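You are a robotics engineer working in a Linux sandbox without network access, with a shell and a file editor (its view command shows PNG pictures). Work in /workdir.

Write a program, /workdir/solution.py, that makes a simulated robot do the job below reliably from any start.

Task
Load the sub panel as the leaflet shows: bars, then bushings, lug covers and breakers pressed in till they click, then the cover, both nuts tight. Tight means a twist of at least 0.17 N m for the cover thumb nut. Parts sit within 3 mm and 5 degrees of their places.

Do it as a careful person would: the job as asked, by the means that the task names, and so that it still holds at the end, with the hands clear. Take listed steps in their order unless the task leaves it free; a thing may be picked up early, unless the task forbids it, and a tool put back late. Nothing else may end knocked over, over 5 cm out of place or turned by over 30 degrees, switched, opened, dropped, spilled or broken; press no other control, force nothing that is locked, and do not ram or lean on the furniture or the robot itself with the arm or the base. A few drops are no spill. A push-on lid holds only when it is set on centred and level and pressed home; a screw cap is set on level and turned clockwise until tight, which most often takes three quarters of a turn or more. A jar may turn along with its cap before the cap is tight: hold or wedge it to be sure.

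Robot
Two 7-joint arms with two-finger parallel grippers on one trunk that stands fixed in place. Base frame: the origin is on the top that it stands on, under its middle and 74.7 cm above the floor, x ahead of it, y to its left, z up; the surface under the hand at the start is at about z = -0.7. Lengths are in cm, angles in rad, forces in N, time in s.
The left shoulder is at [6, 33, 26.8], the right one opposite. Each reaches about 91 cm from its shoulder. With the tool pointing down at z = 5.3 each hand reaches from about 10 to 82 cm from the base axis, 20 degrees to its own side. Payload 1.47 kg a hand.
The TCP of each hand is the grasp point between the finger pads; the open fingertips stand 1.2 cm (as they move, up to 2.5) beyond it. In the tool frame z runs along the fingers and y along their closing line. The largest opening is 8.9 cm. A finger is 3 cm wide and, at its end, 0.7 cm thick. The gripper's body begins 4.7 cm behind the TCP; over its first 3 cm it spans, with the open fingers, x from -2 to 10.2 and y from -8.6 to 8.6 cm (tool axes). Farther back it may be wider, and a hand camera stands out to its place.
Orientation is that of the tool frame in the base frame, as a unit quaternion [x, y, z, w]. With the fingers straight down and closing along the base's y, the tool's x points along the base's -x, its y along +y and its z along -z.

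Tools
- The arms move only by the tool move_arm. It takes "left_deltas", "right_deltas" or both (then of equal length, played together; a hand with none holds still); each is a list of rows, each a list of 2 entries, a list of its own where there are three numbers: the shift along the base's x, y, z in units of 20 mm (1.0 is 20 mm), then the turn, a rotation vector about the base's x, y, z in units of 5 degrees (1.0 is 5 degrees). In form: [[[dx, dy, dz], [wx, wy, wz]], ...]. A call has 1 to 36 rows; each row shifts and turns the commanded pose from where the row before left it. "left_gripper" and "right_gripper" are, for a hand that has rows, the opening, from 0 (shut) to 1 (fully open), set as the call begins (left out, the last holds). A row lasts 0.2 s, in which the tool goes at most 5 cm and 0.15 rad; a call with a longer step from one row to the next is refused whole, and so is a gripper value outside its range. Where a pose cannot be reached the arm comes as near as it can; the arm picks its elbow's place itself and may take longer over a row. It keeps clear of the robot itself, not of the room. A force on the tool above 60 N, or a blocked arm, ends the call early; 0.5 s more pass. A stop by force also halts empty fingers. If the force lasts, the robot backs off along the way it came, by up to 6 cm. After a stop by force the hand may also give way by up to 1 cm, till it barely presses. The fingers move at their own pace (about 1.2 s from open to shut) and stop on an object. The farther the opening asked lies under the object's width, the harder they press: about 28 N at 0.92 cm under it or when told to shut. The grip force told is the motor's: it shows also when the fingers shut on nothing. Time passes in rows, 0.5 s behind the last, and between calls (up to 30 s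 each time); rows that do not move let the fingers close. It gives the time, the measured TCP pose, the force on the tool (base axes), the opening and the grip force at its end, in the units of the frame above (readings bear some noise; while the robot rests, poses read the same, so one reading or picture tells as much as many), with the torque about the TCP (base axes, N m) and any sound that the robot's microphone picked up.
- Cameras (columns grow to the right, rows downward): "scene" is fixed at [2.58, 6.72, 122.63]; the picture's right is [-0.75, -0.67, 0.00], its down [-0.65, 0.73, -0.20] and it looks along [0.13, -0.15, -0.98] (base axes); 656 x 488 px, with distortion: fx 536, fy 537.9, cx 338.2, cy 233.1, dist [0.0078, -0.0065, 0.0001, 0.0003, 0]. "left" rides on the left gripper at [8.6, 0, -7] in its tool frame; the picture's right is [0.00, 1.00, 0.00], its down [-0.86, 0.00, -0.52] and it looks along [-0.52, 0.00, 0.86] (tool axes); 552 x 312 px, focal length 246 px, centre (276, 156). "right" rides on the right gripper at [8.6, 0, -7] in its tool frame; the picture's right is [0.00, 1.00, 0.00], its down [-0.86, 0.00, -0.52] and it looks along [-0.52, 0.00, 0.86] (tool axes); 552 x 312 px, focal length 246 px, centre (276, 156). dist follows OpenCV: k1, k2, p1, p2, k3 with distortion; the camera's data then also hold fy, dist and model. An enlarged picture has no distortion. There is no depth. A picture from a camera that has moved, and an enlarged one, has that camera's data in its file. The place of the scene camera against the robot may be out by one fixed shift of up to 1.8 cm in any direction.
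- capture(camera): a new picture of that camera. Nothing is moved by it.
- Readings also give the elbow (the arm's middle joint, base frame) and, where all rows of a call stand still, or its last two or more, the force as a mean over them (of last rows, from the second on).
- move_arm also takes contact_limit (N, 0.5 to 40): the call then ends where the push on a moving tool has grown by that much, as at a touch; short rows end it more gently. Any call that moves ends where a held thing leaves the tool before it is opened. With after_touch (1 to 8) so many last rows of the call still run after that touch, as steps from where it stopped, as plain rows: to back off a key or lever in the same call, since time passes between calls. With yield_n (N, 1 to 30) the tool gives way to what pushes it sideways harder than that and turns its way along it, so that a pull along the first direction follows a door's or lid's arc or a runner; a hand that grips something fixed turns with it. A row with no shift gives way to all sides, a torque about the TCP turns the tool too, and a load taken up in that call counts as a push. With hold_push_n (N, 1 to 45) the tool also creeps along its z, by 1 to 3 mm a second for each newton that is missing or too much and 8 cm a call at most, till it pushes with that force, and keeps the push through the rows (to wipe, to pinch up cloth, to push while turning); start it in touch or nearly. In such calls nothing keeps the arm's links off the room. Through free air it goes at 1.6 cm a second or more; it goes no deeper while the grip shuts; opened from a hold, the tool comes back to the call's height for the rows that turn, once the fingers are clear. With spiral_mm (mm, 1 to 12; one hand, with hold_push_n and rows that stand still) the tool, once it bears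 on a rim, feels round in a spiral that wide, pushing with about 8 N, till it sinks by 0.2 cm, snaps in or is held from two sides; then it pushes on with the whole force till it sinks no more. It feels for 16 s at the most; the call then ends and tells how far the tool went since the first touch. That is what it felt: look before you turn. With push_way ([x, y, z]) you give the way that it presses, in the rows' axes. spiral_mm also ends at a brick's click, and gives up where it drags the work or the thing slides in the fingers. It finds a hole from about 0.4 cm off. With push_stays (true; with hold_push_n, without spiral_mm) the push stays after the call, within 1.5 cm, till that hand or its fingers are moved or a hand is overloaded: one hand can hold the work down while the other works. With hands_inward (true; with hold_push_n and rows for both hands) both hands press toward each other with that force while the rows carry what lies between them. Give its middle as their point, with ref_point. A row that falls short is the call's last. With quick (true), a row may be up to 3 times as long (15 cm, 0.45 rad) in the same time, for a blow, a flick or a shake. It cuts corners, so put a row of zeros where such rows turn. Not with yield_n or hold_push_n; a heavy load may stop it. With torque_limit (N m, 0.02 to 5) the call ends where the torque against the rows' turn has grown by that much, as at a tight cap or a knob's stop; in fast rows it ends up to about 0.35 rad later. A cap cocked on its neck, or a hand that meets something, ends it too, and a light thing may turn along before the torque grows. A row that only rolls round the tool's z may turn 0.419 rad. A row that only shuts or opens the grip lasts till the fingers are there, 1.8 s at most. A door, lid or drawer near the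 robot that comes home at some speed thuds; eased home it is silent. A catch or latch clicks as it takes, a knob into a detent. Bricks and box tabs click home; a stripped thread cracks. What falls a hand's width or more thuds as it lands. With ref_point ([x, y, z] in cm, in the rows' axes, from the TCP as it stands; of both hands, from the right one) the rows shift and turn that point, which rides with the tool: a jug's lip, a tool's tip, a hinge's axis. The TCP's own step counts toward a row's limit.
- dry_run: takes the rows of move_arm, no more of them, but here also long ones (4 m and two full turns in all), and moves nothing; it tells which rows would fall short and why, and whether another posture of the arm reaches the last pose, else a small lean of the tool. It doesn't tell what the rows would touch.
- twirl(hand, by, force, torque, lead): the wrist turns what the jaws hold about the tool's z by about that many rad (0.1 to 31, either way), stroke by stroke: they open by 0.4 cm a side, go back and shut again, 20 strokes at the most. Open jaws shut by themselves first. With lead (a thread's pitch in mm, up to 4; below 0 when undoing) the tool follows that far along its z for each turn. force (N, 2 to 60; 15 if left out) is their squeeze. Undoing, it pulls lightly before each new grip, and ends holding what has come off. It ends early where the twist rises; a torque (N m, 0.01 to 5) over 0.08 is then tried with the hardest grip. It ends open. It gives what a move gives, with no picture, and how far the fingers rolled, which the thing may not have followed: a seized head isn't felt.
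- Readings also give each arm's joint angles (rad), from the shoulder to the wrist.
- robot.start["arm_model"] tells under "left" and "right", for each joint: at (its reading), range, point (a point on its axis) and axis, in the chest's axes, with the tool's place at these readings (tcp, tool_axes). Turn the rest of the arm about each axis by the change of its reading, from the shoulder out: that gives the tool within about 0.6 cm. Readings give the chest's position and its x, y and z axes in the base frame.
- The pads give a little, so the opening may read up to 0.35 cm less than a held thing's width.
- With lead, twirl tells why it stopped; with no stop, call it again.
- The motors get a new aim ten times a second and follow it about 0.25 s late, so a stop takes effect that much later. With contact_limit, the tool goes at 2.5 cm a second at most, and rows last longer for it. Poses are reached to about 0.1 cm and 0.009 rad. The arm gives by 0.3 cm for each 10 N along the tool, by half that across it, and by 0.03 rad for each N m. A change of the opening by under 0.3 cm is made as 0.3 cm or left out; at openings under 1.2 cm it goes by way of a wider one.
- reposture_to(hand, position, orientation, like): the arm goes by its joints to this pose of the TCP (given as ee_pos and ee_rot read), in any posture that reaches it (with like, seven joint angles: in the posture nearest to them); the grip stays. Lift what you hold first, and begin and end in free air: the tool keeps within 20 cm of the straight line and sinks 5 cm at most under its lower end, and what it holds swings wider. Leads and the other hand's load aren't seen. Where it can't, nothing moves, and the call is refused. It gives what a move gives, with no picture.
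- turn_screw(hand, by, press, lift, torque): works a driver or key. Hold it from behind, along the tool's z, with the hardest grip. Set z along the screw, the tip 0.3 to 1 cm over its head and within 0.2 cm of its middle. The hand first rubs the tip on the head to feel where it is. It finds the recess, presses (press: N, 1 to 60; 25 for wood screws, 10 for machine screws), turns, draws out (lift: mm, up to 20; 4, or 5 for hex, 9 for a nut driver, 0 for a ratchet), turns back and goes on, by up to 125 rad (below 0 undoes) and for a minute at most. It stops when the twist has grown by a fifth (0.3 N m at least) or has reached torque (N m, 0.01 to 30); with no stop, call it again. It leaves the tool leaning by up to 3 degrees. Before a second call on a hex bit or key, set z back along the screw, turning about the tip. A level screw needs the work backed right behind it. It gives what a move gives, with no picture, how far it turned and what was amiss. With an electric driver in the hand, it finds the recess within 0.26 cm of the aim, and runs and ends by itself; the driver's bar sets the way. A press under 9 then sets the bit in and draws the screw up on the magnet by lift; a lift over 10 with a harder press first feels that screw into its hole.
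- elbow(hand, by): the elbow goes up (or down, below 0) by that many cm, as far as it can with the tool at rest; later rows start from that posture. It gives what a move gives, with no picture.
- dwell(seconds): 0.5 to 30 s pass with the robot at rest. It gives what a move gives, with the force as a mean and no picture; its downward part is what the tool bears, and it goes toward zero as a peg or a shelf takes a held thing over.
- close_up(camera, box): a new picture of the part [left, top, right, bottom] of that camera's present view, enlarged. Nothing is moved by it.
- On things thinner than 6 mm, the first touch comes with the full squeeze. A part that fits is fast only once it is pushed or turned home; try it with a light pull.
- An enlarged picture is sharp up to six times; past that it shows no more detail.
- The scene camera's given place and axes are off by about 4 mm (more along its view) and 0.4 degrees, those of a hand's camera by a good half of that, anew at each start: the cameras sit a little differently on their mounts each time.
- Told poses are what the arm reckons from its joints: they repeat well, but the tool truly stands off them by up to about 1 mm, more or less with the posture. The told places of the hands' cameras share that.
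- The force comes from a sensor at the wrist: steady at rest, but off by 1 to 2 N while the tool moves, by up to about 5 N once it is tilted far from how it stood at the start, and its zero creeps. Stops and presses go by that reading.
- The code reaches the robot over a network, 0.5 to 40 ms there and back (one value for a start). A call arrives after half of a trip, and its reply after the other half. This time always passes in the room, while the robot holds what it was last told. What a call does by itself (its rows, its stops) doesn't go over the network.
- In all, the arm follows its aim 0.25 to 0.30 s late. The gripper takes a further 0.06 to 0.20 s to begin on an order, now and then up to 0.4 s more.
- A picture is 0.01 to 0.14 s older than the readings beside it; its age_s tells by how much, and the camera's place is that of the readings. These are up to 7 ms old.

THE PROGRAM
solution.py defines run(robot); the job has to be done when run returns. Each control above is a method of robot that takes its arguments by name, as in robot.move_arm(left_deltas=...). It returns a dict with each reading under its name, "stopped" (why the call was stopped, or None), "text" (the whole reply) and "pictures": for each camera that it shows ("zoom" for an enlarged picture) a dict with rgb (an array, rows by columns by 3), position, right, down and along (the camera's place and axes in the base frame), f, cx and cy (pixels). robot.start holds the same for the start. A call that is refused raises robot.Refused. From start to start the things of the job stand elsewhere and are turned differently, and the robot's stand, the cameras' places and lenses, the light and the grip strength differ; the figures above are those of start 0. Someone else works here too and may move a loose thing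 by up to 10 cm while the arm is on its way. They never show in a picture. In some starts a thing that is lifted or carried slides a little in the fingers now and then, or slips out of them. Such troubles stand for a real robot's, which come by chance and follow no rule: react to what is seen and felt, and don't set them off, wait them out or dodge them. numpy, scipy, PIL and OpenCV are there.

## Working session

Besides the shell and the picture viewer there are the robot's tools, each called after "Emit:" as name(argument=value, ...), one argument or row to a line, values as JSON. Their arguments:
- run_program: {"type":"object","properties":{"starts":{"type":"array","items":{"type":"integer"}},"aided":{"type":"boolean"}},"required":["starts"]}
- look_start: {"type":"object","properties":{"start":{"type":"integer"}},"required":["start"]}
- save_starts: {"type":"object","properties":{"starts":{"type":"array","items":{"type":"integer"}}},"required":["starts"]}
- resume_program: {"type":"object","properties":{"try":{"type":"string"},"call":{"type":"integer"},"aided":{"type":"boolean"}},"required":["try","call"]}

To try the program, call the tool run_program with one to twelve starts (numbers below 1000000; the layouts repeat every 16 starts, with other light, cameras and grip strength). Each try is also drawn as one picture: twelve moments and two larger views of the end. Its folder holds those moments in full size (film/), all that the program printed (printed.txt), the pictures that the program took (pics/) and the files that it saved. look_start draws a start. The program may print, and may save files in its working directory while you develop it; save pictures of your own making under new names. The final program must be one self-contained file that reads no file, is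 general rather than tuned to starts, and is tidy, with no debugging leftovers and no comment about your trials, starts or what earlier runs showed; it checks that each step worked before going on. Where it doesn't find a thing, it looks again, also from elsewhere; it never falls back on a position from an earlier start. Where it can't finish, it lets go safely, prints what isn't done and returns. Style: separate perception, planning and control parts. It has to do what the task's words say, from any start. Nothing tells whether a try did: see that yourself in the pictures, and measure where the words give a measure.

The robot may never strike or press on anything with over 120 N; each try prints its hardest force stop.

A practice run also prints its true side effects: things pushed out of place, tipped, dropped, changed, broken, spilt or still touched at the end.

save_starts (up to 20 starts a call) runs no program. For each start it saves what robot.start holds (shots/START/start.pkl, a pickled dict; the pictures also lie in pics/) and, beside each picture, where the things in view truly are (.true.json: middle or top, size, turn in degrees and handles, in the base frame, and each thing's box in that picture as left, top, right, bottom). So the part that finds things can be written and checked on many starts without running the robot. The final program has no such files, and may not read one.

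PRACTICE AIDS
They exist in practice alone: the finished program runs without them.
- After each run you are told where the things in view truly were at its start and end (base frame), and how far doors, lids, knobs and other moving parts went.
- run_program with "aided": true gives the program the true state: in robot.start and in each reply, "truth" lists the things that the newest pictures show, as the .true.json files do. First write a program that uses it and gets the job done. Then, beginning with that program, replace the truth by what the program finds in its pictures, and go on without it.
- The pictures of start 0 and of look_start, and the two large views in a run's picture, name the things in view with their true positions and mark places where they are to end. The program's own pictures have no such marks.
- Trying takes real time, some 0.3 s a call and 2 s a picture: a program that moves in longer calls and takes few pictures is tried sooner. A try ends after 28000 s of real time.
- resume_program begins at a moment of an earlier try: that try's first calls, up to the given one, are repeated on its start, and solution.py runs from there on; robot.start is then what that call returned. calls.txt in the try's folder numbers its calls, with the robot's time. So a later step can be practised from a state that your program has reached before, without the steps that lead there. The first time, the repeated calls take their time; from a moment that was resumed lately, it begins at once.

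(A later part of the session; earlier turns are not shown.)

View /workdir/pics/ends_cover.png

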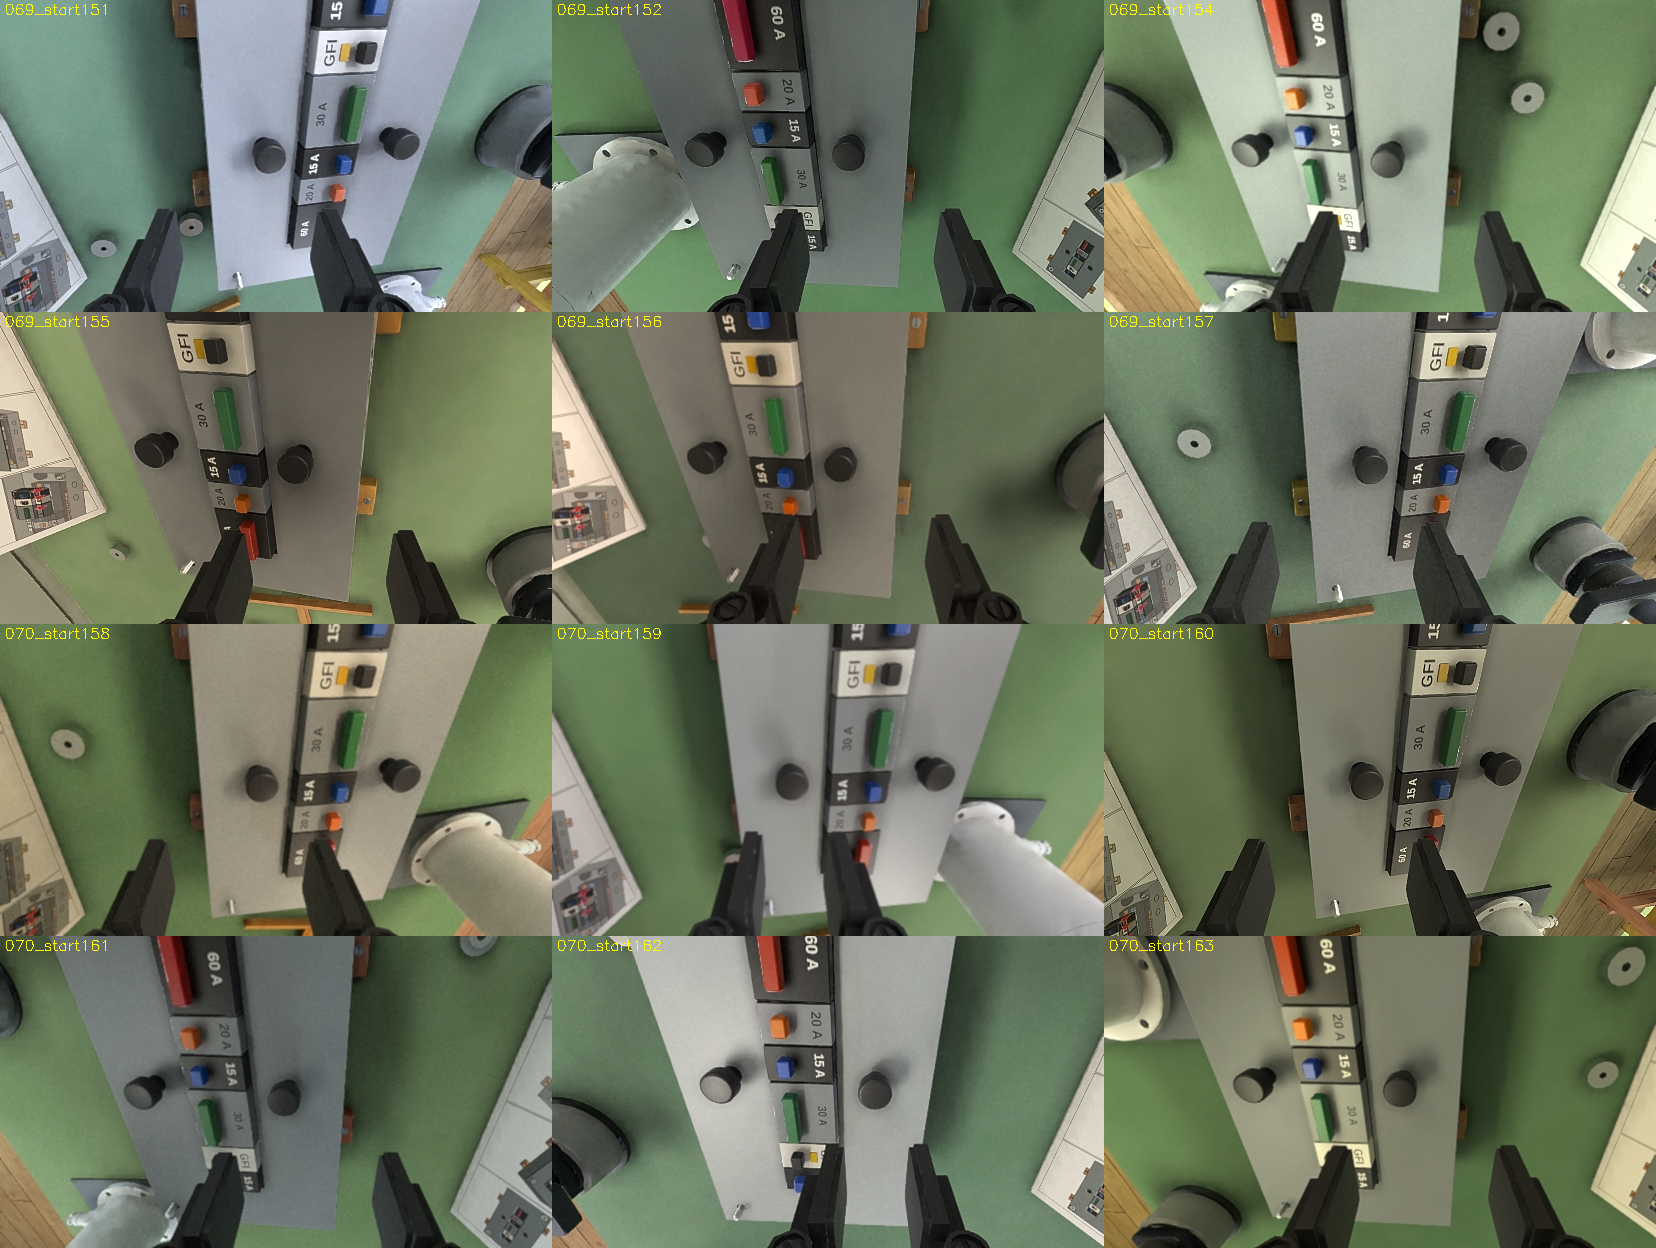

